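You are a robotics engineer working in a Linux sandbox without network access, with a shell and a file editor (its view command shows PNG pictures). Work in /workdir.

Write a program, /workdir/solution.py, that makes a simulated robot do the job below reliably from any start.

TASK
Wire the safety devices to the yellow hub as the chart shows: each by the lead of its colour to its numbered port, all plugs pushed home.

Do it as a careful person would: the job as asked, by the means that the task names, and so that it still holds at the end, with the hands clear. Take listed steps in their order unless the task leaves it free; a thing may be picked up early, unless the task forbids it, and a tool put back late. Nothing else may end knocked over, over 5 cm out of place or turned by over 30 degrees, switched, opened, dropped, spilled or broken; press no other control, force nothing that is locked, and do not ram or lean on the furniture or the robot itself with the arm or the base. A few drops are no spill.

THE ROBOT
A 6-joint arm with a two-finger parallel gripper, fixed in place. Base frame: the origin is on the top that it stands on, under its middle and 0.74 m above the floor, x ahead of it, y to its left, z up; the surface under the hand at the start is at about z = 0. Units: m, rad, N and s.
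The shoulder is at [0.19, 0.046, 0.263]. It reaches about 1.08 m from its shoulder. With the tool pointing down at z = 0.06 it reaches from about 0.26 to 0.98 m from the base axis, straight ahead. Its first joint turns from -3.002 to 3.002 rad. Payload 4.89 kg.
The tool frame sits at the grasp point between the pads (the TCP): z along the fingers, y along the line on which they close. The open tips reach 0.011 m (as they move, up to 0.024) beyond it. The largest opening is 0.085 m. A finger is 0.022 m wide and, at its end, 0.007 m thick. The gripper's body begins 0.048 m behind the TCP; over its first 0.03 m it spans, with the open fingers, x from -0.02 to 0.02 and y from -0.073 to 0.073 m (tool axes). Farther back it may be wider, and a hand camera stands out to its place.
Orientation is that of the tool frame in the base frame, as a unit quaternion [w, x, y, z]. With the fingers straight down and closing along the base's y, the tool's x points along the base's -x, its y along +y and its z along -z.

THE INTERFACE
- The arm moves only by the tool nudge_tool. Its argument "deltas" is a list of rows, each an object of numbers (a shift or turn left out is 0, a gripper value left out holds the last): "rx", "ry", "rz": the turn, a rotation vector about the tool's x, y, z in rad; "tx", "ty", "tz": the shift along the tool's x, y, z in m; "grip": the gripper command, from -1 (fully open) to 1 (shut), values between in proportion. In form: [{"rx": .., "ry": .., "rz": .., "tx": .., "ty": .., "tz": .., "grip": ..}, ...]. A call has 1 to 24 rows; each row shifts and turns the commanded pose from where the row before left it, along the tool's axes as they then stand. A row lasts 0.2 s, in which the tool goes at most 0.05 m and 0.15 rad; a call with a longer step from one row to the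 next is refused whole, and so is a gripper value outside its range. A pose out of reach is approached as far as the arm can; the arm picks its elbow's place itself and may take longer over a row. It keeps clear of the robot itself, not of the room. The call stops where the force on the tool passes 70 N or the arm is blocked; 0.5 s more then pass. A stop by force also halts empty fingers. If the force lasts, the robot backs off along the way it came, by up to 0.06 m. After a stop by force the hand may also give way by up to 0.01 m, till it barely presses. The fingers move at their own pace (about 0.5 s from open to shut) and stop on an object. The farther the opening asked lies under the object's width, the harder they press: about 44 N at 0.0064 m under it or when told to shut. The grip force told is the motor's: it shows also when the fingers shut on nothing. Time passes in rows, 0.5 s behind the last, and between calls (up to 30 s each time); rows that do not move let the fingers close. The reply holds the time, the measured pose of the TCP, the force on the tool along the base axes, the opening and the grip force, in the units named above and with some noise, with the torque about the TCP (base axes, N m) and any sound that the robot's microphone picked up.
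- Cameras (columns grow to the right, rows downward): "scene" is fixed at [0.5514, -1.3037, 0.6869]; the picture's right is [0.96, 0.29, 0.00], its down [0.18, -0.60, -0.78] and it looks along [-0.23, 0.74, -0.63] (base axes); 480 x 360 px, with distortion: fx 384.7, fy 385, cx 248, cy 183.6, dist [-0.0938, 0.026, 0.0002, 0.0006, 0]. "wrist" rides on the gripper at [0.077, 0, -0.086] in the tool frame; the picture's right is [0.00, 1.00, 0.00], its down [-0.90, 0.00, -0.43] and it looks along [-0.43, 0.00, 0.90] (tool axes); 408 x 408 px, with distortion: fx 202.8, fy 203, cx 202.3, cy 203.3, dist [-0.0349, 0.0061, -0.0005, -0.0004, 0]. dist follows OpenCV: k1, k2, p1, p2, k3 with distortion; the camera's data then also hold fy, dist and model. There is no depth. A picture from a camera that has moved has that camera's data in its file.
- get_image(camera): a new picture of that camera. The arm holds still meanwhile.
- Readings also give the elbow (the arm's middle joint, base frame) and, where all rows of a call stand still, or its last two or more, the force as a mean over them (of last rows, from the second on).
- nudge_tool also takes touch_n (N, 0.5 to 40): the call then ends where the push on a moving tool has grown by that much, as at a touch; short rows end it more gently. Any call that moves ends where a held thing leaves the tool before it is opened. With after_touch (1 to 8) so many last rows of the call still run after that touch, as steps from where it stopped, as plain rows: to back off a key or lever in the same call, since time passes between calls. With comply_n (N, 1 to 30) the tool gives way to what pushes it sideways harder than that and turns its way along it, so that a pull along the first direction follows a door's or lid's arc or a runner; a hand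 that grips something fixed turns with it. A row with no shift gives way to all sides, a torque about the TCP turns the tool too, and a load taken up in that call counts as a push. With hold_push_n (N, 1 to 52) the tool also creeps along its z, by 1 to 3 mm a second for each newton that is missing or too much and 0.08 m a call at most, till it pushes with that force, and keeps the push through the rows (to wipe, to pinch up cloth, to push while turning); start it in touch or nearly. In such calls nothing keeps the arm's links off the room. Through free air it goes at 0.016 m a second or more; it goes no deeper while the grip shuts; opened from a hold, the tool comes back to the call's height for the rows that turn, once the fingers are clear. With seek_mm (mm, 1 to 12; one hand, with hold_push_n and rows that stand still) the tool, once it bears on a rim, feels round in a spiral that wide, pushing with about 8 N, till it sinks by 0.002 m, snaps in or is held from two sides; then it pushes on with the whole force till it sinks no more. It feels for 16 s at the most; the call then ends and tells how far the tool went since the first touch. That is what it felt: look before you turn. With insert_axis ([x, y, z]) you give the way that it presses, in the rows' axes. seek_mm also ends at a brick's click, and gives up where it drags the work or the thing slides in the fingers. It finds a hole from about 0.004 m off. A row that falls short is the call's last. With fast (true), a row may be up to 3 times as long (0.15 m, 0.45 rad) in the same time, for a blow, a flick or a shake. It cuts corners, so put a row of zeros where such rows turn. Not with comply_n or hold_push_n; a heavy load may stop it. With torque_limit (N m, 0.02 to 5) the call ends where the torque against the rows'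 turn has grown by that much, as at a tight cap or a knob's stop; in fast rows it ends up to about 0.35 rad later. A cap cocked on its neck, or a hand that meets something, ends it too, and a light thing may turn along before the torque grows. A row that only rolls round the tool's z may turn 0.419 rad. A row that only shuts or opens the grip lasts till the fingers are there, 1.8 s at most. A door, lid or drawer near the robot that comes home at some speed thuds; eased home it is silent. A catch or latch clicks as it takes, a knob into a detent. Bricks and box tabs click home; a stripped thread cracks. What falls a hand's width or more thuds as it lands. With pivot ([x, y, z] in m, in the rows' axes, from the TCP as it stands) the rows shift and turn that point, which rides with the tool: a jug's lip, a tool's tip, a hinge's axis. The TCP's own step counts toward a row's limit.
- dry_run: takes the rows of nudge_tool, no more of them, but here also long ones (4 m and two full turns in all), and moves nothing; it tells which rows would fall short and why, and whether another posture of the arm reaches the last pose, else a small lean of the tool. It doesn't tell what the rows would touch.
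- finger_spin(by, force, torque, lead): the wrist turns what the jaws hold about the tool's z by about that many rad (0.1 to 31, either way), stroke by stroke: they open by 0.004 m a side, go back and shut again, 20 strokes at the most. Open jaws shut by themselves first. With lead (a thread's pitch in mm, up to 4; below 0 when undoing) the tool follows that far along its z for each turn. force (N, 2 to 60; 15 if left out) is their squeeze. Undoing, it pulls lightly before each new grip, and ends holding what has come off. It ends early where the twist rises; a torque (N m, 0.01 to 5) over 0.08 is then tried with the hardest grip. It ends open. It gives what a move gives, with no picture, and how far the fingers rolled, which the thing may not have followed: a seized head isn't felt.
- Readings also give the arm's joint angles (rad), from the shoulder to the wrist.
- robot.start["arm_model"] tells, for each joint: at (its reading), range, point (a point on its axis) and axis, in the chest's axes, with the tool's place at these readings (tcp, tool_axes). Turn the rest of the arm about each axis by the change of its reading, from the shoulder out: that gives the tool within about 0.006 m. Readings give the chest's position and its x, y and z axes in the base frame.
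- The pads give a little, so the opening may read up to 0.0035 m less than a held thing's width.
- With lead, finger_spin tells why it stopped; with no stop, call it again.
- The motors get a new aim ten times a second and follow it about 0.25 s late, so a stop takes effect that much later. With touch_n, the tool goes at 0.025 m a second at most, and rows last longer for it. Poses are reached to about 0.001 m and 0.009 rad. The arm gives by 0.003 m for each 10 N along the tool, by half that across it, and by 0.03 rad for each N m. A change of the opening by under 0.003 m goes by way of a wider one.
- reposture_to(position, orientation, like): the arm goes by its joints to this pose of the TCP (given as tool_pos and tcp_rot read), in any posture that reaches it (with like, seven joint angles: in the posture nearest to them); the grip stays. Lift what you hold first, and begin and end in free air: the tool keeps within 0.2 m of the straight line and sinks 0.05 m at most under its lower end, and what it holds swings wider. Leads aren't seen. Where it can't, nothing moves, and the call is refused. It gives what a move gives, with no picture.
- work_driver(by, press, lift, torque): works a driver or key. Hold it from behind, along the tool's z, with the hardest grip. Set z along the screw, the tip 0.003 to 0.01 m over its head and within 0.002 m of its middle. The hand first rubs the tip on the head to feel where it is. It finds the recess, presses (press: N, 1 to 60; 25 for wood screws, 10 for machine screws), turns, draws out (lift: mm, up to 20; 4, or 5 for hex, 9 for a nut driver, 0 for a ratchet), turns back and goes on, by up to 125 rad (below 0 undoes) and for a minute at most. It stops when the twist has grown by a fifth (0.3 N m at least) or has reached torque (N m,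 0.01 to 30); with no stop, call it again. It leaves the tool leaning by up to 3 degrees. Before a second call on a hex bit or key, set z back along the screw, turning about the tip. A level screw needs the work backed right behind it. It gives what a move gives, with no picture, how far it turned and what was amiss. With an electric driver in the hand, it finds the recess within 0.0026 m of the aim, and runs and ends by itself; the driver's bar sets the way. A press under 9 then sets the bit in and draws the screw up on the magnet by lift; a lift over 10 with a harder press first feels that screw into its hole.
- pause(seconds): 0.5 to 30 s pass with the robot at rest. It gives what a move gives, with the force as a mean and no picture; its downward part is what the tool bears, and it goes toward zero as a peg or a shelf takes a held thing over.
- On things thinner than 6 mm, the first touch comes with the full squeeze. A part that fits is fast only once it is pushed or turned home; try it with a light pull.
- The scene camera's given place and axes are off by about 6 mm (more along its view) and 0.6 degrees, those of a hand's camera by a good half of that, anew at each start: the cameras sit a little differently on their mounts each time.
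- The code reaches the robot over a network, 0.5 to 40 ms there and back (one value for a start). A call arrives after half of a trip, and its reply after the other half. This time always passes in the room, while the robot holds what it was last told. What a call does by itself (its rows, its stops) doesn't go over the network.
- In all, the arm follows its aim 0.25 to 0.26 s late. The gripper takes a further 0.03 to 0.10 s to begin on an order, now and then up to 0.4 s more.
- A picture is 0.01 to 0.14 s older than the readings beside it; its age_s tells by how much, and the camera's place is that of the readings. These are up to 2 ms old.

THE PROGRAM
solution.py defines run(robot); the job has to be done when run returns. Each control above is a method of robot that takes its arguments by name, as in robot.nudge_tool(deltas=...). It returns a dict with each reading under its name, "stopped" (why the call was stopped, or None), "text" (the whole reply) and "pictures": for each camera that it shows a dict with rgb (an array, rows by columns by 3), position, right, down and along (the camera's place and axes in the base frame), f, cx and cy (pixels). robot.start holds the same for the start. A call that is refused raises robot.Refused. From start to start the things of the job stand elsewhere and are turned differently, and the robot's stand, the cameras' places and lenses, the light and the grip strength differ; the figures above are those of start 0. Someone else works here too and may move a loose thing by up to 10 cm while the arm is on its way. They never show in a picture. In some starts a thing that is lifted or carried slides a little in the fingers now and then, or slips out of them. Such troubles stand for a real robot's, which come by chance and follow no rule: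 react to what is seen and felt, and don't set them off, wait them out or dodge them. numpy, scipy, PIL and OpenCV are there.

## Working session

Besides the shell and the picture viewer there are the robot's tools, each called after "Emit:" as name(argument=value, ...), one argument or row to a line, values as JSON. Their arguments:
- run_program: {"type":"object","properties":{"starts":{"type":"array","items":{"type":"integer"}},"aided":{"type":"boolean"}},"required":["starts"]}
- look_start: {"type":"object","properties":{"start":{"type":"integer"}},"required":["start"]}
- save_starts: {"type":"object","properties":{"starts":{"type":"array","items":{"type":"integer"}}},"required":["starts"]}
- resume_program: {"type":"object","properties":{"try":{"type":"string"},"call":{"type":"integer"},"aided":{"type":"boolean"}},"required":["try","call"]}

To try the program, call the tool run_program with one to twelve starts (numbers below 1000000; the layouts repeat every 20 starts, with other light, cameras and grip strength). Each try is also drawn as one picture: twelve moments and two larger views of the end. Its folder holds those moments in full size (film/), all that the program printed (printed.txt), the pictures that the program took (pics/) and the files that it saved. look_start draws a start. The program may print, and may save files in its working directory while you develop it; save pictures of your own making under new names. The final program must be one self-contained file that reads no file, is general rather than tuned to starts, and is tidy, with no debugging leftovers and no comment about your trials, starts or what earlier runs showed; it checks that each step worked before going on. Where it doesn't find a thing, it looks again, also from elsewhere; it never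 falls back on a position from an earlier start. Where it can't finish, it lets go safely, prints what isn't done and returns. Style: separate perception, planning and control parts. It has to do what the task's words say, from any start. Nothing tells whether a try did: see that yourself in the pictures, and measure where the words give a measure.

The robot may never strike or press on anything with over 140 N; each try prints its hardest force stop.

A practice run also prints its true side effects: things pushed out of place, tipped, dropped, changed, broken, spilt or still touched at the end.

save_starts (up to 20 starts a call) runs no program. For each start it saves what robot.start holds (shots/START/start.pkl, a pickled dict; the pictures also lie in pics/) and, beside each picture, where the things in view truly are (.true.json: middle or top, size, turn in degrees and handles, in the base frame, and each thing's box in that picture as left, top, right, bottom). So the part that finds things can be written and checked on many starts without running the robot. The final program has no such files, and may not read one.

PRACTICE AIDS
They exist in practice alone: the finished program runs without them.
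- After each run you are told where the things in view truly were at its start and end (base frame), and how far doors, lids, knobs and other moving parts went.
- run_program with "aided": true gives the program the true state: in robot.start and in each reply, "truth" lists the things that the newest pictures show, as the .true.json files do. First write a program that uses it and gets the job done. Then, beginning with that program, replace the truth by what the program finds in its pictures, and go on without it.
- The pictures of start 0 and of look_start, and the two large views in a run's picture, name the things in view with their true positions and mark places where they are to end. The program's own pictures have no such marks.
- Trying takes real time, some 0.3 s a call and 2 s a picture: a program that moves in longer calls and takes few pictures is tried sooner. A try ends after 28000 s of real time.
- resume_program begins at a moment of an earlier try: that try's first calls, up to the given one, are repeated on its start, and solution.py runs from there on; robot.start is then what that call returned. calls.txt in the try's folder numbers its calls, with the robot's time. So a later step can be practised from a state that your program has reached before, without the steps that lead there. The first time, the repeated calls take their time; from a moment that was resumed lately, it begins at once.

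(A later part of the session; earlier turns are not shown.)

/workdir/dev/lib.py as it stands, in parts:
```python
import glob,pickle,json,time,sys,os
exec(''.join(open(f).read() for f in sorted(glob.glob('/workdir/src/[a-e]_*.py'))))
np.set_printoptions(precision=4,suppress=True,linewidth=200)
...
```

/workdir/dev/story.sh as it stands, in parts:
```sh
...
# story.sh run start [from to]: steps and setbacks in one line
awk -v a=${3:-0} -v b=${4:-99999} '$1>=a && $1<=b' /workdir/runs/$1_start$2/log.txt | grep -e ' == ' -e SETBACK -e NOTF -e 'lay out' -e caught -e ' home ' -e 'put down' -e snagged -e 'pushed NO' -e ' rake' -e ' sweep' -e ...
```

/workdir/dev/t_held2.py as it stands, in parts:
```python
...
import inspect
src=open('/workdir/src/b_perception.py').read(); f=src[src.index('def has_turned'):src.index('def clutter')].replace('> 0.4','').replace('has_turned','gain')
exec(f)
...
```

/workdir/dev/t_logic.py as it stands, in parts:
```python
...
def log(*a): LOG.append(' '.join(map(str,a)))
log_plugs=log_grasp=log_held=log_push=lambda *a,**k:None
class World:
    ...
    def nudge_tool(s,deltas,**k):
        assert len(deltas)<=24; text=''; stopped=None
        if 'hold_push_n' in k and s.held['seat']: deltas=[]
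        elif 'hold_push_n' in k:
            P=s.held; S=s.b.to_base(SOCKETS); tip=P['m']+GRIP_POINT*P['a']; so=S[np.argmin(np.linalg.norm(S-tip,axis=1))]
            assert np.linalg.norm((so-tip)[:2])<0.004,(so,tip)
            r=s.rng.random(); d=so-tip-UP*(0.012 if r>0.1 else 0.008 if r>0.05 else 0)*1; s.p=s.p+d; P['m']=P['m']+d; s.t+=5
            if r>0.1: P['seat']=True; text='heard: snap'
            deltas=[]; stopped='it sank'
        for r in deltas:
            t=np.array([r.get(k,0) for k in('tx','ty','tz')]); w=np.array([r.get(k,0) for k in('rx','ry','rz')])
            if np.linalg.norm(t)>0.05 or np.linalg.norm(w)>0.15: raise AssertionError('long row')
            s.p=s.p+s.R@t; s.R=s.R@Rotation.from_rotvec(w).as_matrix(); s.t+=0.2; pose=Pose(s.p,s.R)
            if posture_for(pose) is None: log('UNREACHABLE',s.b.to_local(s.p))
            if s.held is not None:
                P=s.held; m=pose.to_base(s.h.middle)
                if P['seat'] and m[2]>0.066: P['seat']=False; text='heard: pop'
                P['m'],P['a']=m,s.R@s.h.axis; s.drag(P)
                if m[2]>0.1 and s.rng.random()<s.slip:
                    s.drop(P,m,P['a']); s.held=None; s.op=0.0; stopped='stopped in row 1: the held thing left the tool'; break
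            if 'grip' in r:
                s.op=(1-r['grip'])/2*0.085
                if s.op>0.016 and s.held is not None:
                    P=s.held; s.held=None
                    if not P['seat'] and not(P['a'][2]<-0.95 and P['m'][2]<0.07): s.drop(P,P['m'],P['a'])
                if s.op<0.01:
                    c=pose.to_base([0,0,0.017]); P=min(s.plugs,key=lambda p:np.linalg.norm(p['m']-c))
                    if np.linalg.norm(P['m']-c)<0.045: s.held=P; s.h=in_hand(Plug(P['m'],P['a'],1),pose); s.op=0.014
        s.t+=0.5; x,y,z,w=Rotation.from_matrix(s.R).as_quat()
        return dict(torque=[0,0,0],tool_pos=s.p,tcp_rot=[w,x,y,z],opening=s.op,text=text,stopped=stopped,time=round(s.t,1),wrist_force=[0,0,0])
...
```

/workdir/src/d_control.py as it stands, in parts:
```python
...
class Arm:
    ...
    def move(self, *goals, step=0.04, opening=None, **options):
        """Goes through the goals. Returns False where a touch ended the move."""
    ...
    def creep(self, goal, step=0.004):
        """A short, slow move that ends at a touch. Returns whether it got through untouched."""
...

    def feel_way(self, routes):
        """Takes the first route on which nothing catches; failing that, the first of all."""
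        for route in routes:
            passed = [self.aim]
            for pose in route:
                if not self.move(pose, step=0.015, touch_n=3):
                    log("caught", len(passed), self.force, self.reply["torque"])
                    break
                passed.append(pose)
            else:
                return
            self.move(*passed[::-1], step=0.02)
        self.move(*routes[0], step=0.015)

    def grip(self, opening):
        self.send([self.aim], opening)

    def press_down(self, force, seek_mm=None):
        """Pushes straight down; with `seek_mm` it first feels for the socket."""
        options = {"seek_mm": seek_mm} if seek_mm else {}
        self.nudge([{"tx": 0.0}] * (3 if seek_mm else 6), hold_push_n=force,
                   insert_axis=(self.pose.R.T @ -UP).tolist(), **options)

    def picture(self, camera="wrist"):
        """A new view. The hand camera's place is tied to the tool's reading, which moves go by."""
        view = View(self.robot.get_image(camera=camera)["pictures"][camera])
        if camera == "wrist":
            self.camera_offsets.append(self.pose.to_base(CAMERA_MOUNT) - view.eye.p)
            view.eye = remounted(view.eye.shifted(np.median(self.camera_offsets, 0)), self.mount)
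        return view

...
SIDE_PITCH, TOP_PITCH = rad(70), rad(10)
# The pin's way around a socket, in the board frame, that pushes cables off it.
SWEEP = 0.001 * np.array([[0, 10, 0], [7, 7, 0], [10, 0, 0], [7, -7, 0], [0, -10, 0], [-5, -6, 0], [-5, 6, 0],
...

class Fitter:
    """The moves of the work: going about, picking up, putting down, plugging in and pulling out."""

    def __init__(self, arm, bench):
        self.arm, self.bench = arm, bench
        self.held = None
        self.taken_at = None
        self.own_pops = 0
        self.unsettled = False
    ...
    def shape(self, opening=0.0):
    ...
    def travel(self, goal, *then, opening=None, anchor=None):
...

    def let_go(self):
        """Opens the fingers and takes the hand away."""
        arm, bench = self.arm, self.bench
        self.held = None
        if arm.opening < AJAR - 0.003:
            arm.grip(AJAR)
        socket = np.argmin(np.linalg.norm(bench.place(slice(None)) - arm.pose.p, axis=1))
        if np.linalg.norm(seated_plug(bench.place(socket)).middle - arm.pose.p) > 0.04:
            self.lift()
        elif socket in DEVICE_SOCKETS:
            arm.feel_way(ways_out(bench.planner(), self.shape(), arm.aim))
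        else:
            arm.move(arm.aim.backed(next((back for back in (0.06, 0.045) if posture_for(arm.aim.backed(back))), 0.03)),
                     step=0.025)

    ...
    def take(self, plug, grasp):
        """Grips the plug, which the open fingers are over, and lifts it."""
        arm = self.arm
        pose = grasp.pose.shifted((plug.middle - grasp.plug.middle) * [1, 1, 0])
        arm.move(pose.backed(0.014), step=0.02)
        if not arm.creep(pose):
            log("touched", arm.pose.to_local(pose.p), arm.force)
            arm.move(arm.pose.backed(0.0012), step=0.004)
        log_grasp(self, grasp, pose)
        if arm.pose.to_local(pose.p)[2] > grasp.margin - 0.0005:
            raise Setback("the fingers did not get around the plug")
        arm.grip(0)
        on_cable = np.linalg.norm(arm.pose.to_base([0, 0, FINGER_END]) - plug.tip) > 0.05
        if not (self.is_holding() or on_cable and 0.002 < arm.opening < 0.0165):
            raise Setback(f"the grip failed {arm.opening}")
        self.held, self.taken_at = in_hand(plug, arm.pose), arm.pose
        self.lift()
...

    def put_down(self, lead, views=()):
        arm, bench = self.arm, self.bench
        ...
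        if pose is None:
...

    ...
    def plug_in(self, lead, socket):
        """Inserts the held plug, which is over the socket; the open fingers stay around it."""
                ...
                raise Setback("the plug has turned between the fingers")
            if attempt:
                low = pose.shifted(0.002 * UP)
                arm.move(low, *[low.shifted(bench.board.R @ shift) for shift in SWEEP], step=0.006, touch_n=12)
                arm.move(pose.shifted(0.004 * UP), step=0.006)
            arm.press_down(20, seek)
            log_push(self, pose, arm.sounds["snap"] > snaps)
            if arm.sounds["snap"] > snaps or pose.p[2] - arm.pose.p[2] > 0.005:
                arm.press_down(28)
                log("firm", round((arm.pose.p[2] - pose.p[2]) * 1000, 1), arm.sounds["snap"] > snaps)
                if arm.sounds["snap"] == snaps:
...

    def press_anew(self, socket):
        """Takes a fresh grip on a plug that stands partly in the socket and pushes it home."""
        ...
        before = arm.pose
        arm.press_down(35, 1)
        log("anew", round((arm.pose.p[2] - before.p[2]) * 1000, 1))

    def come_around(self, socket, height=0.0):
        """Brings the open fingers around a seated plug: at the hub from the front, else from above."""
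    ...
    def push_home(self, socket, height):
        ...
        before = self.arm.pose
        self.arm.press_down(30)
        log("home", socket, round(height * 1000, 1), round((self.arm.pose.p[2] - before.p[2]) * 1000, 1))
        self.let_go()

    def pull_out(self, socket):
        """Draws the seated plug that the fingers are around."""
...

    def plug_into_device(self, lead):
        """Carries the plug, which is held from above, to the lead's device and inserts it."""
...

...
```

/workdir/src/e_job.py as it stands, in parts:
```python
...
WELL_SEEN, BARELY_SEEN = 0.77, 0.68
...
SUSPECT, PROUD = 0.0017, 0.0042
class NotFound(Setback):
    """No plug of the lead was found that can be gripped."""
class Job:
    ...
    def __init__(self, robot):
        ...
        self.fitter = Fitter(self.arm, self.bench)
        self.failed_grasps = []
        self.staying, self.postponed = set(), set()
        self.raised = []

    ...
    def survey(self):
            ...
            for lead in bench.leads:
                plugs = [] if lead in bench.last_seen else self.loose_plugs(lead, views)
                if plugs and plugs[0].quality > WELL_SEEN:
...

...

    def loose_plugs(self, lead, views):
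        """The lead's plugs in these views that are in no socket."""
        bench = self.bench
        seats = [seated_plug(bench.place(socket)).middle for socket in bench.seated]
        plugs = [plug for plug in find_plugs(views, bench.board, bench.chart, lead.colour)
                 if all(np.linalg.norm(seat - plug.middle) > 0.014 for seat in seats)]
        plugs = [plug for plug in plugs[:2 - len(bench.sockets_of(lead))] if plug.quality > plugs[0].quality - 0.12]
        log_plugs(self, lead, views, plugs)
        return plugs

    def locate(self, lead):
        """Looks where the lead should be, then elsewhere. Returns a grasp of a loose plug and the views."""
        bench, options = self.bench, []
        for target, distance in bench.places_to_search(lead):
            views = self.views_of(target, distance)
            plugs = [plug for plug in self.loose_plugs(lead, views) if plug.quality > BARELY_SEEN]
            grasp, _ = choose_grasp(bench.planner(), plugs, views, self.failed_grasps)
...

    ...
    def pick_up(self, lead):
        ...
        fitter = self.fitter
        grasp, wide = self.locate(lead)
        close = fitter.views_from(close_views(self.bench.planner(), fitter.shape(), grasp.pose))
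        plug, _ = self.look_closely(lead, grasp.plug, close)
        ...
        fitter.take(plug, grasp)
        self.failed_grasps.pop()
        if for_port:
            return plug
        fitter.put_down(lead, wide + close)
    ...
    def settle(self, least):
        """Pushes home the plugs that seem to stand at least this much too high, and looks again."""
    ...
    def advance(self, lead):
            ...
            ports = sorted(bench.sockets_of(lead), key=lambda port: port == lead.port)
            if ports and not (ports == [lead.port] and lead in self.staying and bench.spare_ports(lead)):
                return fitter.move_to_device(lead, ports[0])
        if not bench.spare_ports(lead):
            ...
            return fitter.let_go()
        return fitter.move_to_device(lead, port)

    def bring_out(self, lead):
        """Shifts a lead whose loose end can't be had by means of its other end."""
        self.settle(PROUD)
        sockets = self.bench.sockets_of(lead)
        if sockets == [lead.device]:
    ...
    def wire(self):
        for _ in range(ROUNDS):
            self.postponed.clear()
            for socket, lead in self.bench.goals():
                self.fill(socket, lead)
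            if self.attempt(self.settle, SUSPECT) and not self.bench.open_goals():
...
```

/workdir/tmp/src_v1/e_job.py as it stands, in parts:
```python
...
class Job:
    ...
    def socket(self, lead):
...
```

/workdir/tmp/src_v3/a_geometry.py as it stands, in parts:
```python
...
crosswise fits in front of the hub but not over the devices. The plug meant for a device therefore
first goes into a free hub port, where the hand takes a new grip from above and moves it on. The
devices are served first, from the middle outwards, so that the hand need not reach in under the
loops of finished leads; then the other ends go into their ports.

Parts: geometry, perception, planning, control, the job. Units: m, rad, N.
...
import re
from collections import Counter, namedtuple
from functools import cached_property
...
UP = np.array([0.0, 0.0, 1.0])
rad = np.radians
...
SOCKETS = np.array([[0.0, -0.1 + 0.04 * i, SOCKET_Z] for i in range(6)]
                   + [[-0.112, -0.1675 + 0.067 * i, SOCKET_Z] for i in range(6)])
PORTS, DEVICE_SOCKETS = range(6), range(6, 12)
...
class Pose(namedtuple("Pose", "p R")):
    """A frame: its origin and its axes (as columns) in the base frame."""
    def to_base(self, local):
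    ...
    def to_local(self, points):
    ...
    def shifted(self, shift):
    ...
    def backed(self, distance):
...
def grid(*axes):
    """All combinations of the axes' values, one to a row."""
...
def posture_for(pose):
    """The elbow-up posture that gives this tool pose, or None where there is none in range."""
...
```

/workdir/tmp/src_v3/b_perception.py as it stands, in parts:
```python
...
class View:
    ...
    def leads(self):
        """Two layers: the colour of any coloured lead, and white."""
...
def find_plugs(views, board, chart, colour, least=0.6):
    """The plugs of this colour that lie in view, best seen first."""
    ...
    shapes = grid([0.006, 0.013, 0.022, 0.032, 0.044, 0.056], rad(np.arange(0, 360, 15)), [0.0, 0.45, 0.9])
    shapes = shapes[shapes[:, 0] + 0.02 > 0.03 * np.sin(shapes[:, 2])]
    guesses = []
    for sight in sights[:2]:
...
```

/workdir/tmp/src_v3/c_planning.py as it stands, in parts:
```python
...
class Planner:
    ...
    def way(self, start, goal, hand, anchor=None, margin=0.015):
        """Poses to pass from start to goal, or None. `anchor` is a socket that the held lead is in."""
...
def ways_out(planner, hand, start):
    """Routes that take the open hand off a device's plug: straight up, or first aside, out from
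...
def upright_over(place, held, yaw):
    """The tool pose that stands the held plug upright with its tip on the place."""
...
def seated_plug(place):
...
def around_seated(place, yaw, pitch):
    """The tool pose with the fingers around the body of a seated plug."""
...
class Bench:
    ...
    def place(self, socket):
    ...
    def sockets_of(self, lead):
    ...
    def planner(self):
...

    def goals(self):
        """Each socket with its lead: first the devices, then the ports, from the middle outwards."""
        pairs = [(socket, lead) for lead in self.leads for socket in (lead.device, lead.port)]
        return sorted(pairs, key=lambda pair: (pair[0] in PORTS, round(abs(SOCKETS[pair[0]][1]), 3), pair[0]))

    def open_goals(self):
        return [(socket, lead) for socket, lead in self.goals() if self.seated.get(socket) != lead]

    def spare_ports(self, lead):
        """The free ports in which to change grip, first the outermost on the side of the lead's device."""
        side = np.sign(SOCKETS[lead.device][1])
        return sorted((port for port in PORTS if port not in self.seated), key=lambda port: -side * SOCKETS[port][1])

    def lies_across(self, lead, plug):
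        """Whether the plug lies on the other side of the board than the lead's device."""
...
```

```bash
cd /workdir && cat > dev/ed.py <<'EOF'
def sub(path, old, new):
    s=open(path).read(); assert s.count(old)==1,(path,s.count(old),old); open(path,'w').write(s.replace(old,new))
def between(path, a, b, new):
    s=open(path).read(); i=s.index(a); j=s.index(b,i) if b else len(s); open(path,'w').write(s[:i]+new+s[j:])
A,B,C,D,E=['/workdir/src/'+n for n in ('a_geometry.py','b_perception.py','c_planning.py','d_control.py','e_job.py')]
EOF
python3 - <<'EOF'
exec(open('/workdir/dev/ed.py').read())
sub(A,'''first goes into a free hub port, where the hand takes a new grip from above and moves it on. The
devices are served first, from the middle outwards, so that the hand need not reach in under the
loops of finished leads; then the other ends go into their ports.
''','''first goes into a free hub port, where the hand takes a new grip from above and moves it on. In each
half of the row the devices are served before the ports, so that the hand need not reach in under
the loops of finished leads.
''')
sub(B,'''    shapes = shapes[shapes[:, 0] + 0.02 > 0.03 * np.sin(shapes[:, 2])]
''','''    shapes = np.vstack([shapes[shapes[:, 0] + 0.02 > 0.03 * np.sin(shapes[:, 2])],
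                        grid([0.02, 0.035, 0.05, 0.065], rad(np.arange(0, 360, 45)), [1.25])])
''')
between(C,"    def goals(self):","    def open_goals",'''    def goals(self):
        """Each socket with its lead, half a row at a time. The devices come from the outside inwards, as
        cables fall outwards, but those whose loop will span others last; then the ports in reverse."""
        def turn_of(lead):
            device, port = SOCKETS[lead.device][1], SOCKETS[lead.port][1]
            return device * port < 0, -abs(device)

        goals = []
        for side in (1, -1):
            half = sorted((lead for lead in self.leads if side * SOCKETS[lead.device][1] > 0), key=turn_of)
            goals += [(lead.device, lead) for lead in half] + [(lead.port, lead) for lead in half[::-1]]
        return goals

''')
between(D,"    def feel_way(self","    def grip(self",'''    def feel_way(self, routes):
        """Takes the first route on which nothing catches. Returns False, from the start, if there is none."""
        for route in routes:
            passed = [self.aim]
            for pose in route:
                if not self.move(pose, step=0.015, touch_n=3.5):
                    log("caught", len(passed), self.force, self.reply["torque"])
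                    break
                passed.append(pose)
            else:
                return True
            self.move(*passed[::-1], step=0.02)
        return False

''')
sub(D,'''                   insert_axis=(self.pose.R.T @ -UP).tolist(), **options)
''','''                   insert_axis=(self.pose.R.T @ -UP).tolist(), **options)

    def press_and_ease(self, force):
        """Pushes down and eases off again, so that the hand won't drop when the fingers open."""
        self.press_down(force)
        lowest = self.pose.p[2]
        self.press_down(2)
        log("ease", round((self.pose.p[2] - lowest) * 1000, 1), self.force)
''')
between(D,"# The pin's way around","class Fitter",'''# Strokes of the pin that push cables off a socket and over an edge: from and to, forwards and aside.
DEVICE_STROKES = 0.001 * np.array([[[-5, 0, 0], [38, 0, 0]], [[2, -17, 0], [2, 34, 0]]])
PORT_STROKES = 0.001 * np.array([[[15, 0, 0], [-20, 0, 0]], [[0, -12, 0], [0, 12, 0]]])


''')
sub(D,'''            arm.feel_way(ways_out(bench.planner(), self.shape(), arm.aim))
''','''            self.leave_devices()
''')
sub(D,'''    def let_go(self):''','''    def leave_devices(self):
        routes = ways_out(self.bench.planner(), self.shape(), self.arm.aim)
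        if not self.arm.feel_way(routes):
            log("forced")
            self.arm.move(*routes[-1], step=0.015)

    def let_go(self):''')
between(D,"        arm.move(pose.backed(0.014), step=0.02)","        log_grasp",'''        arm.move(pose.backed(0.014), step=0.02)
        for attempt in range(3):
            if arm.creep(pose):
                break
            log("touched", arm.pose.to_local(pose.p), arm.force)
            if attempt == 2 or arm.pose.to_local(pose.p)[2] < max(grasp.margin - 0.003, 0.001):
                arm.move(arm.pose.backed(0.0012), step=0.004)
                break
            pose = pose.shifted(pose.to_local(plug.middle)[1] * pose.R[:, 1])
            self.rake(pose, grasp.opening if attempt else None)
''')
sub(D,'''    def put_down(self, lead, views=()):''','''    def rake(self, pose, opening):
        """Where a finger has landed on something beside the plug: opens on it, if an opening is given, to
        roll it away, and gets ready to come down again close to the plug."""
        arm = self.arm
        log("rake")
        if opening is not None:
            arm.move(arm.pose.backed(-0.001), step=0.004)
            arm.grip(opening + 0.01)
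        arm.move(pose.backed(0.018), step=0.008)
        arm.grip(0.018)

    def put_down(self, lead, views=()):''')
between(D,"            if attempt:\n                low =","            arm.press_down(20, seek)",'''            if attempt:
                self.sweep(socket, pose, -1 if attempt == 2 else 1)
''')
sub(D,"                arm.press_down(28)\n","                arm.press_and_ease(28)\n")
sub(D,'''    def press_anew(self, socket):''','''    def sweep(self, socket, pose, way):
        """Strokes across the socket with the held plug's pin; `pose` has its tip on the socket."""
        arm = self.arm
        log("sweep")
        strokes = (PORT_STROKES if socket in PORTS else DEVICE_STROKES) * [1, way * np.sign(SOCKETS[socket][1]), 1]
        for stroke in strokes[::way]:
            start, end = (pose.shifted(self.bench.board.R @ shift + 0.002 * UP) for shift in stroke)
            arm.move(start.shifted(0.012 * UP), step=0.012)
            arm.move(start, end, step=0.006, touch_n=12)
            arm.move(arm.aim.shifted(0.012 * UP), step=0.012)
        arm.move(pose.shifted(0.012 * UP), step=0.012)

    def press_anew(self, socket):''')
sub(D,'''        arm.press_down(35, 1)
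''','''        arm.press_down(20, 1)
        arm.press_and_ease(35)
''')
sub(D,"        self.arm.press_down(30)\n","        self.arm.press_and_ease(30)\n")
between(D,"    def plug_into_device(self, lead):",None,'''    def carry_to_device(self, lead, insist):
        """Carries the plug, which is held from above, over the lead's device. Returns whether it got there."""
        arm, bench = self.arm, self.bench
        pose = upright_over(bench.place(lead.device), self.held, bench.back)
        start = arm.aim.shifted((pose.p[2] - arm.aim.p[2]) * UP)
        routes = []
        for height, aside in ((0.05, 0), (0.1, 0), (0.07, 0.05), (0.07, -0.05)):
            middle = Pose((start.p + pose.p) / 2 + aside * bench.board.R[:, 1], pose.R)
            routes.append([way.shifted(height * UP) for way in ([start, middle, pose] if aside else [start, pose])])
        return arm.feel_way(routes) or (insist and arm.move(*routes[0], step=0.015))

    def swing_around(self, port, pitch):
        """Swings the open fingers about the plug in the port."""
        pitches = np.linspace(np.arccos(-self.arm.pose.R[2, 2]), pitch, 5)[1:]
        self.arm.move(*[around_seated(self.bench.place(port), self.bench.back, p) for p in pitches], step=0.02)

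    def move_to_device(self, lead, port):
        """Takes a grip from above on the plug in the port and moves it to the device. Where a cable holds
        the hand back, it returns the plug and comes anew."""
        self.unsettled = True
        for attempt in range(3):
            if np.linalg.norm(seated_plug(self.bench.place(port)).middle - self.arm.pose.p) > 0.035:
                self.come_around(port)
            self.swing_around(port, TOP_PITCH)
            self.pull_out(port)
            if self.carry_to_device(lead, insist=attempt == 2):
                break
            log("return to port")
            self.plug_in(lead, port)
            self.swing_around(port, SIDE_PITCH)
            self.let_go()
        self.plug_in(lead, lead.device)
        self.let_go()

    def lay_out_again(self, lead):
        """Lifts the lead by its device plug, so that its other end comes down in front of the hub."""
        log("lay out again")
        arm, bench = self.arm, self.bench
        self.come_around(lead.device)
        self.pull_out(lead.device)
        self.leave_devices()
        spot = Pose(bench.board.to_base([0.09, 0.17 * np.sign(SOCKETS[lead.device][1]), 0]), arm.aim.R)
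        top = next((spot.shifted(height * UP) for height in (0.44, 0.4, 0.36, 0.3)
                    if posture_for(spot.shifted(height * UP))), spot.shifted(0.25 * UP))
        if arm.move(top, step=0.02, touch_n=6):
            arm.move(spot.shifted(0.2 * UP), step=0.015)
            bench.last_seen[lead] = spot.p
        else:
            log("snagged")
        self.travel(upright_over(bench.place(lead.device), self.held, bench.back).shifted(0.1 * UP))
        self.plug_in(lead, lead.device)
        self.let_go()
''')
# job
sub(E,"        self.failed_grasps = []\n","        self.failed_grasps, self.failed_places = [], defaultdict(list)\n")
sub(A,"from collections import Counter, namedtuple","from collections import Counter, defaultdict, namedtuple")
between(E,"    def loose_plugs(self","    def locate",'''    def loose_plugs(self, lead, views):
        """The lead's plugs in these views that are in no socket; they count less where a pick has failed."""
        bench = self.bench
        seats = [seated_plug(bench.place(socket)).middle for socket in bench.seated]
        plugs = [plug._replace(quality=plug.quality - 0.05 * sum(
                     np.linalg.norm(place - plug.middle) < 0.015 for place in self.failed_places[lead]))
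                 for plug in find_plugs(views, bench.board, bench.chart, lead.colour)
                 if all(np.linalg.norm(seat - plug.middle) > 0.014 for seat in seats)]
        plugs = sorted(plugs, key=lambda plug: -plug.quality)[:2 - len(bench.sockets_of(lead))]
        plugs = [plug for plug in plugs if plug.quality > max(BARELY_SEEN, plugs[0].quality - 0.12)]
        log_plugs(self, lead, views, plugs)
        return plugs

''')
sub(E,"[plug for plug in self.loose_plugs(lead, views) if plug.quality > BARELY_SEEN]","self.loose_plugs(lead, views)")
sub(E,'''        grasp, wide = self.locate(lead)
''','''        if self.bench.sockets_of(lead) and len(self.failed_places[lead]) >= 4:
            raise NotFound("the loose plug could not be picked up")
        grasp, wide = self.locate(lead)
        self.failed_places[lead].append(grasp.plug.middle)
''')
sub(E,"        self.failed_grasps.pop()\n","        self.failed_grasps.pop()\n        self.failed_places[lead].clear()\n")
sub(E,'''        self.settle(PROUD)
        sockets''','''        self.failed_places[lead].clear()
        self.settle(PROUD)
        sockets''')
sub(E,'''            if ports and not (ports == [lead.port] and lead in self.staying and bench.spare_ports(lead)):
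                return fitter.move_to_device(lead, ports[0])''','''            if ports and not (ports == [lead.port] and lead in self.staying and bench.spare_ports(lead)):
                return self.serve_device(lead, ports[0])''')
sub(E,'''        return fitter.move_to_device(lead, port)

''','''        return self.serve_device(lead, port)

    def serve_device(self, lead, port):
        """Moves the plug from the port to the device, and sees to it that the loose end can be had."""
        self.fitter.move_to_device(lead, port)
        if len(self.bench.sockets_of(lead)) == 1:
            try:
                self.locate(lead)
            except NotFound as setback:
                log("NOTFOUND", setback)
                self.bring_out(lead)

''')
sub(E,"            self.postponed.clear()\n","            self.postponed.clear()\n            self.failed_places.clear()\n")
EOF
sed -i "s/if 'hold_push_n' in k and s.held\['seat'\]: deltas=\[\]/if 'hold_push_n' in k and (s.held['seat'] or k['hold_push_n']<5): deltas=[]/; s/LEADS=\[Lead(\"red\"/LEADS=[Lead(\"red\"/" dev/t_logic.py
sed -i "s/-e ' rake'/-e ' rake' -e forced -e 'return to'/" dev/story.sh
(python3 dev/t_logic.py 'range(0,10)' 0.003 > tmp/l0.txt 2>&1 &  python3 dev/t_logic.py 'range(10,20)' 0.003 > tmp/l1.txt 2>&1; wait); cat tmp/l0.txt tmp/l1.txt | sed -e 's/SETBACK the plug slipped out of the fingers/slip/' -e "s/put down[^']*/put/g" | cut -c1-130
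```

```text
Traceback (most recent call last):
  File "<string>", line 1310, in press_down
  File "<string>", line 1244, in nudge
  File "/workdir/dev/t_logic.py", line 31, in nudge_tool
    assert np.linalg.norm((so-tip)[:2])<0.004,(so,tip)
           ^^^^^^^^^^^^^^^^^^^^^^^^^^^^^^^^^^
AssertionError: (array([ 0.2903, -0.5682,  0.0409]), array([ 0.311 , -0.5838,  0.0479]))
0 7 sim 411 real 3 pics 76 unreach 0 {'slip': 2} 
1 12 sim 643 real 8 pics 113 unreach 0 {'slip': 2} 
2 12 sim 572 real 8 pics 104 unreach 0 {'put': 1, 'put': 1} 
3 12 sim 610 real 5 pics 114 unreach 0 {'slip': 3} 
4 12 sim 563 real 5 pics 100 unreach 0 {'slip': 1} 
5 12 sim 637 real 5 pics 113 unreach 0 {'slip': 3} 
6 12 sim 530 real 7 pics 99 unreach 0 {'put': 1} 
7 12 sim 524 real 4 pics 94 unreach 0 {} 
8 12 sim 539 real 7 pics 99 unreach 0 {'put': 1} 
9 12 sim 545 real 8 pics 99 unreach 0 {'put': 1} 
10 12 sim 615 real 7 pics 104 unreach 0 {'slip': 1} 
11 12 sim 522 real 4 pics 99 unreach 0 {'slip': 1} 
12 12 sim 594 real 6 pics 113 unreach 0 {'slip': 3} 
13 12 sim 624 real 9 pics 124 unreach 0 {'slip': 5, 'put': 1} 
14 12 sim 687 real 52 pics 137 unreach 0 {'put': 1, 'slip': 2, 'put': 1, 'SETBACK the grip failed 0.0': 2, 'put': 1} 
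15 12 sim 512 real 3 pics 94 unreach 0 {} 
16 12 sim 566 real 4 pics 99 unreach 0 {'slip': 1} 
17 12 sim 677 real 4 pics 118 unreach 0 {'slip': 4} 
18 12 sim 559 real 8 pics 98 unreach 0 {'put': 1} 
19 12 sim 532 real 4 pics 95 unreach 0 {} 
```

```bash
cd /workdir; ls; ls src dev; wc -l src/*; cat dev/build.sh
```

```text
dev
pics
runs
shots
solution.py
src
start0
tmp
dev:
__pycache__
arm.py
base.py
brief.sh
build.sh
cal009.pkl
cam.py
crop.py
ed.py
fake.py
held_data.py
kin.py
layouts.pkl
lib.py
mont.py
res.sh
show.py
show2.py
story.sh
survey_tail.py
t_grasp.py
t_held.py
t_held2.py
t_logic.py
t_picks.py
t_plugs.py
t_seat.py
t_seat2.py
t_seatz.py
tail_exit.py
tail_log.py
tail_survey.py
trouble.sh

src:
a_geometry.py
b_perception.py
c_planning.py
d_control.py
e_job.py
  175 src/a_geometry.py
  581 src/b_perception.py
  451 src/c_planning.py
  405 src/d_control.py
  321 src/e_job.py
 1933 total
cd /workdir; cat src/a_*.py src/b_*.py src/c_*.py src/d_*.py $(ls src/e_*.py 2>/dev/null) "$@" > solution.py; python3 -c "import ast;ast.parse(open('/workdir/solution.py').read())"
```

```bash
cd /workdir; cat src/e_job.py
```

```text
# ======================================================================================
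# The job
# ======================================================================================

ROUNDS = 5
TRIES = 6
WELL_SEEN, BARELY_SEEN = 0.77, 0.68
# Heights above home at which a plug may be, and surely is, not fully in.
SUSPECT, PROUD = 0.0017, 0.0042


class NotFound(Setback):
    """No plug of the lead was found that can be gripped."""


class Job:
    """Looks, decides on the next step, has it done and checks the outcome."""

    def __init__(self, robot):
        self.arm, self.bench = Arm(robot), Bench()
        self.fitter = Fitter(self.arm, self.bench)
        self.failed_grasps, self.failed_places = [], defaultdict(list)
        self.staying, self.postponed = set(), set()
        self.raised = []

    # ---- Getting to know the bench

    def survey(self):
        self.find_the_board()
        self.read_the_chart()
        bench = self.bench
        for spot in bench.board.to_base(SEARCH_SPOTS[:2]):
            views = self.views_of(spot, 0.4)
            for lead in bench.leads:
                plugs = [] if lead in bench.last_seen else self.loose_plugs(lead, views)
                if plugs and plugs[0].quality > WELL_SEEN:
                    bench.last_seen[lead] = np.mean([plug.middle for plug in plugs], 0)

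    def find_the_board(self):
        arm, start = self.arm, self.arm.pose
        for swing, camera in itertools.product((0, 0.4, -0.25, 0.8), ("scene", "wrist")):
            ahead = turn(swing * UP) @ ((start.p - SHOULDER) * [1, 1, 0])
            lookout = Pose(SHOULDER * [1, 1, 0] + ahead + 0.36 * UP, turn(swing * UP) @ start.R)
            try:
                arm.move(arm.aim.shifted(max(0, 0.36 - arm.aim.p[2]) * UP), lookout, opening=AJAR)
                arm.mount, self.bench.board = np.zeros(6), find_board(arm.picture(camera))
                if self.bench.board is not None and self.measure_the_board():
                    return
            except Setback as setback:
                log("SETBACK", setback)
        self.bench.board = None
        raise Setback("the hub was not found")

    def measure_the_board(self):
        """Finds the sockets' exact places. Returns whether the views agree on them."""
        bench, look = self.bench, self.fitter.views_from
        views = look([looking_at(bench.board.to_base([-0.09, 0, 0.04]), 0.36, bench.back, 0.55)])
        bench.board = snap_to_sockets(views[0], find_board(views[0]) or bench.board)
        for distance, swing, pitch in ((0.25, 0.7, 0.55), (0.25, 0, 1.05), (0.25, -0.7, 0.55), (0.24, 0, 0.05)):
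            views += look([looking_at(bench.board.to_base([-0.04, 0, 0.04]), distance, bench.back + swing, pitch)])
        bench.board, self.arm.mount, agreement = calibrate(views, bench.board)
        log("board", bench.board.p, np.degrees(bench.board.yaw), self.arm.mount, agreement)
        return agreement > 0.5

    def read_the_chart(self):
        """Reads the chart, from further places as long as the reading is in doubt."""
        bench, readings = self.bench, Counter()
        for distance, swing, pitch in ((0.38, 0, 0.95), (0.35, 0.3, 0.85), (0.35, -0.3, 0.85), (0.45, 0, 0.7)):
            pose = looking_at(bench.board.to_base([-0.3, 0, 0.11]), distance, bench.back + swing, pitch)
            if bench.planner().clearance(pose, self.fitter.shape()) < 0.01:
                continue
            view, = self.fitter.views_from([pose])
            chart = find_chart(view, bench.board)
            if chart is not None:
                leads, margin = read_chart(view, chart)
                log("chart", bench.board.to_local(chart.p), margin, [tuple(lead) for lead in leads])
                bench.chart = chart
                readings[tuple(leads)] += margin
                if readings[tuple(leads)] > 0.08:
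                    break
        if not readings:
            raise Setback("the chart was not found")
        bench.leads = readings.most_common(1)[0][0]

    # ---- Finding a plug

    def views_of(self, target, distance):
        try:
            return self.fitter.views_from(pair_of_views(self.bench.planner(), self.fitter.shape(), target, distance))
        except Setback:
            return []

    def loose_plugs(self, lead, views):
        """The lead's plugs in these views that are in no socket; they count less where a pick has failed."""
        bench = self.bench
        seats = [seated_plug(bench.place(socket)).middle for socket in bench.seated]
        plugs = [plug._replace(quality=plug.quality - 0.05 * sum(
                     np.linalg.norm(place - plug.middle) < 0.015 for place in self.failed_places[lead]))
                 for plug in find_plugs(views, bench.board, bench.chart, lead.colour)
                 if all(np.linalg.norm(seat - plug.middle) > 0.014 for seat in seats)]
        plugs = sorted(plugs, key=lambda plug: -plug.quality)[:2 - len(bench.sockets_of(lead))]
        plugs = [plug for plug in plugs if plug.quality > max(BARELY_SEEN, plugs[0].quality - 0.12)]
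        log_plugs(self, lead, views, plugs)
        return plugs

    def locate(self, lead):
        """Looks where the lead should be, then elsewhere. Returns a grasp of a loose plug and the views."""
        bench, options = self.bench, []
        for target, distance in bench.places_to_search(lead):
            views = self.views_of(target, distance)
            plugs = self.loose_plugs(lead, views)
            grasp, _ = choose_grasp(bench.planner(), plugs, views, self.failed_grasps)
            if grasp is not None:
                options.append((grasp, views, np.mean([plug.middle for plug in plugs], 0)))
            sure = [plug for plug in plugs if plug.quality > WELL_SEEN]
            if sure and (grasp is not None or len(sure) + len(bench.sockets_of(lead)) == 2):
                break
        if not options:
            raise NotFound("no loose plug was seen that can be gripped")
        grasp, views, bench.last_seen[lead] = max(options, key=lambda option: option[0].plug.quality)
        return grasp, views

    def look_closely(self, lead, plug, views):
        """The plug as these views show it, and how well the last of them agrees."""
        sights = [PlugSight(view, lead.colour) for view in views]
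        plug = refine_plug(sights, self.bench.board, plug.numbers)
        return plug, sights[-1].score(plug.numbers[None])[0]

    def pick_up(self, lead):
        """Finds a loose plug of the lead and lifts it. Returns it as it lay, if the grip serves for a
        port; otherwise it is laid down in a better place."""
        fitter = self.fitter
        if self.bench.sockets_of(lead) and len(self.failed_places[lead]) >= 4:
            raise NotFound("the loose plug could not be picked up")
        grasp, wide = self.locate(lead)
        self.failed_places[lead].append(grasp.plug.middle)
        close = fitter.views_from(close_views(self.bench.planner(), fitter.shape(), grasp.pose))
        plug, _ = self.look_closely(lead, grasp.plug, close)
        log_plugs(self, lead, close, [plug])
        if plug.quality < 0.62:
            raise Setback("the plug is not where it seemed to be")
        grasp, for_port = choose_grasp(self.bench.planner(), [plug], wide + close, self.failed_grasps)
        if grasp is None:
            raise NotFound("the plug lies where it can't be gripped")
        self.failed_grasps.append(grasp.pose)
        fitter.travel(grasp.pose.backed(HOVER), opening=grasp.opening)
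        plug, agreement = self.look_closely(lead, plug, close + [self.arm.picture()])
        log_plugs(self, lead, [0, 0, 0], [plug], agreement)
        if agreement < 0.55 or np.linalg.norm(plug.middle - grasp.plug.middle) > 0.005:
            raise Setback("the plug is no longer where it was seen")
        fitter.take(plug, grasp)
        self.failed_grasps.pop()
        self.failed_places[lead].clear()
        if for_port:
            return plug
        fitter.put_down(lead, wide + close)
        return None

    # ---- Checking

    def check_seats(self):
        """Looks which plugs are in their sockets. Returns how far each stands above home."""
        bench, heights = self.bench, {}
        target = bench.board.to_base([-0.05, 0, 0.06])
        views = self.fitter.views_from([looking_at(target, 0.25, bench.back + swing, pitch)
                                        for swing, pitch in ((-0.45, 0.95), (0, 1.1), (0.45, 0.95))])
        for socket, lead in {**dict(bench.goals()), **bench.seated}.items():
            quality, height = fit_seated(views, bench.place(socket), lead.colour)
            known = socket in bench.seated
            if known or quality > 0.5:
                log("seat", lead.colour, socket, known, round(quality, 2), round(height * 1000, 1))
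            if known and quality > 0.5:
                heights[socket] = height
            elif known:
                del bench.seated[socket]
                bench.last_seen[lead] = bench.place(socket)
            elif quality > 0.65 and len(bench.sockets_of(lead)) < 2:
                bench.seated[socket] = lead
                heights[socket] = max(height, PROUD)
        self.fitter.own_pops, self.fitter.unsettled = self.arm.sounds["pop"], False
        return heights

    def settle(self, least):
        """Pushes home the plugs that seem to stand at least this much too high, and looks again."""
        pushed = set()
        for _ in range(4):
            heights = self.check_seats()
            self.raised = [socket for socket in sorted(heights, reverse=True)
                           if heights[socket] >= (PROUD if socket in pushed else least)]
            if not self.raised:
                break
            pushed.update(socket for socket in self.raised if self.attempt(self.fitter.push_home, socket, heights[socket]))

    # ---- The steps

    def port_for(self, lead, plug):
        """The port for the held plug. A lead that lies across from its device is first put into its own
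        port for good, since its loose end would otherwise be dragged in between hub and devices."""
        bench = self.bench
        if lead.device in bench.seated:
            return lead.port
        if lead.port not in bench.seated and bench.lies_across(lead, plug) and len(bench.spare_ports(lead)) > 1:
            self.staying.add(lead)
            return lead.port
        return bench.spare_ports(lead)[0]

    def advance(self, lead):
        """Does the next step of a lead."""
        bench, fitter = self.bench, self.fitter
        log("==", lead.colour, bench.sockets_of(lead))
        if lead.device not in bench.seated:
            ports = sorted(bench.sockets_of(lead), key=lambda port: port == lead.port)
            if ports and not (ports == [lead.port] and lead in self.staying and bench.spare_ports(lead)):
                return self.serve_device(lead, ports[0])
        if not bench.spare_ports(lead):
            raise Setback("no port is free")
        try:
            plug = self.pick_up(lead)
        except NotFound as setback:
            log("NOTFOUND", setback)
            return self.bring_out(lead)
        if plug is None:
            return None
        port = self.port_for(lead, plug)
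        fitter.plug_into_port(lead, port)
        if lead.device in bench.seated or (port == lead.port and lead in self.staying):
            return fitter.let_go()
        return self.serve_device(lead, port)

    def serve_device(self, lead, port):
        """Moves the plug from the port to the device, and sees to it that the loose end can be had."""
        self.fitter.move_to_device(lead, port)
        if len(self.bench.sockets_of(lead)) == 1:
            try:
                self.locate(lead)
            except NotFound as setback:
                log("NOTFOUND", setback)
                self.bring_out(lead)

    def bring_out(self, lead):
        """Shifts a lead whose loose end can't be had by means of its other end."""
        self.failed_places[lead].clear()
        self.settle(PROUD)
        sockets = self.bench.sockets_of(lead)
        if sockets == [lead.device]:
            self.fitter.lay_out_again(lead)
        elif sockets == [lead.port]:
            self.staying.discard(lead)
        elif not sockets:
            self.postponed.add(lead)

    def free_the_hand(self, lead):
        """Puts down what the hand holds after a setback, and takes the hand away."""
        arm, fitter = self.arm, self.fitter
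        try:
            if fitter.held is not None and fitter.is_holding():
                arm.move(arm.aim.shifted(0.02 * UP), step=0.01)
                fitter.lift()
                return fitter.put_down(lead)
            if fitter.held is not None:
                self.bench.last_seen[lead] = arm.pose.p * [1, 1, 0]
                if arm.opening > 0.002:
                    return fitter.put_back(lead)
        except Setback as setback:
            log("SETBACK2", setback)
        try:
            fitter.let_go()
        except Setback as setback:
            log("SETBACK3", setback)

    def attempt(self, step, *arguments, lead=None):
        """Does a step. Returns whether it worked; if not, the hand is free again."""
        try:
            step(*arguments)
            return True
        except Setback as setback:
            log("SETBACK", setback)
            self.free_the_hand(lead)
            return False

    def fill(self, socket, lead):
        """Gets the lead into the socket, moving on any other that is in it, or gives up for this round."""
        for _ in range(TRIES):
            if self.bench.seated.get(socket) == lead or lead in self.postponed:
                break
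            mover = self.bench.seated.get(socket, lead)
            self.attempt(self.advance, mover, lead=mover)
            if self.fitter.unsettled or self.arm.sounds["pop"] > self.fitter.own_pops:
                self.attempt(self.settle, PROUD)

    def wire(self):
        for _ in range(ROUNDS):
            self.postponed.clear()
            self.failed_places.clear()
            for socket, lead in self.bench.goals():
                self.fill(socket, lead)
            if self.attempt(self.settle, SUSPECT) and not self.bench.open_goals():
                break

    def finish(self):
        """Takes the hand clear and tells what is not done."""
        bench = self.bench
        if bench.board is not None:
            self.attempt(self.fitter.travel, Pose(bench.board.to_base([0.13, 0, 0.3]), tool_axes(bench.back, 0.5)))
        for socket, lead in bench.goals():
            name = f"port {socket + 1}" if socket in PORTS else DEVICES[DEVICE_SOCKETS.index(socket)]
            if bench.seated.get(socket) != lead:
                print(f"Not done: the {lead.colour} lead is not plugged into {name}.")
            elif socket in self.raised:
                print(f"Not done: the {lead.colour} plug in {name} may not be fully home.")


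def run(robot):
    job = Job(robot)
    try:
        job.survey()
        job.wire()
    except Setback as setback:
        print(f"Not done: {setback}.")
    job.finish()
```

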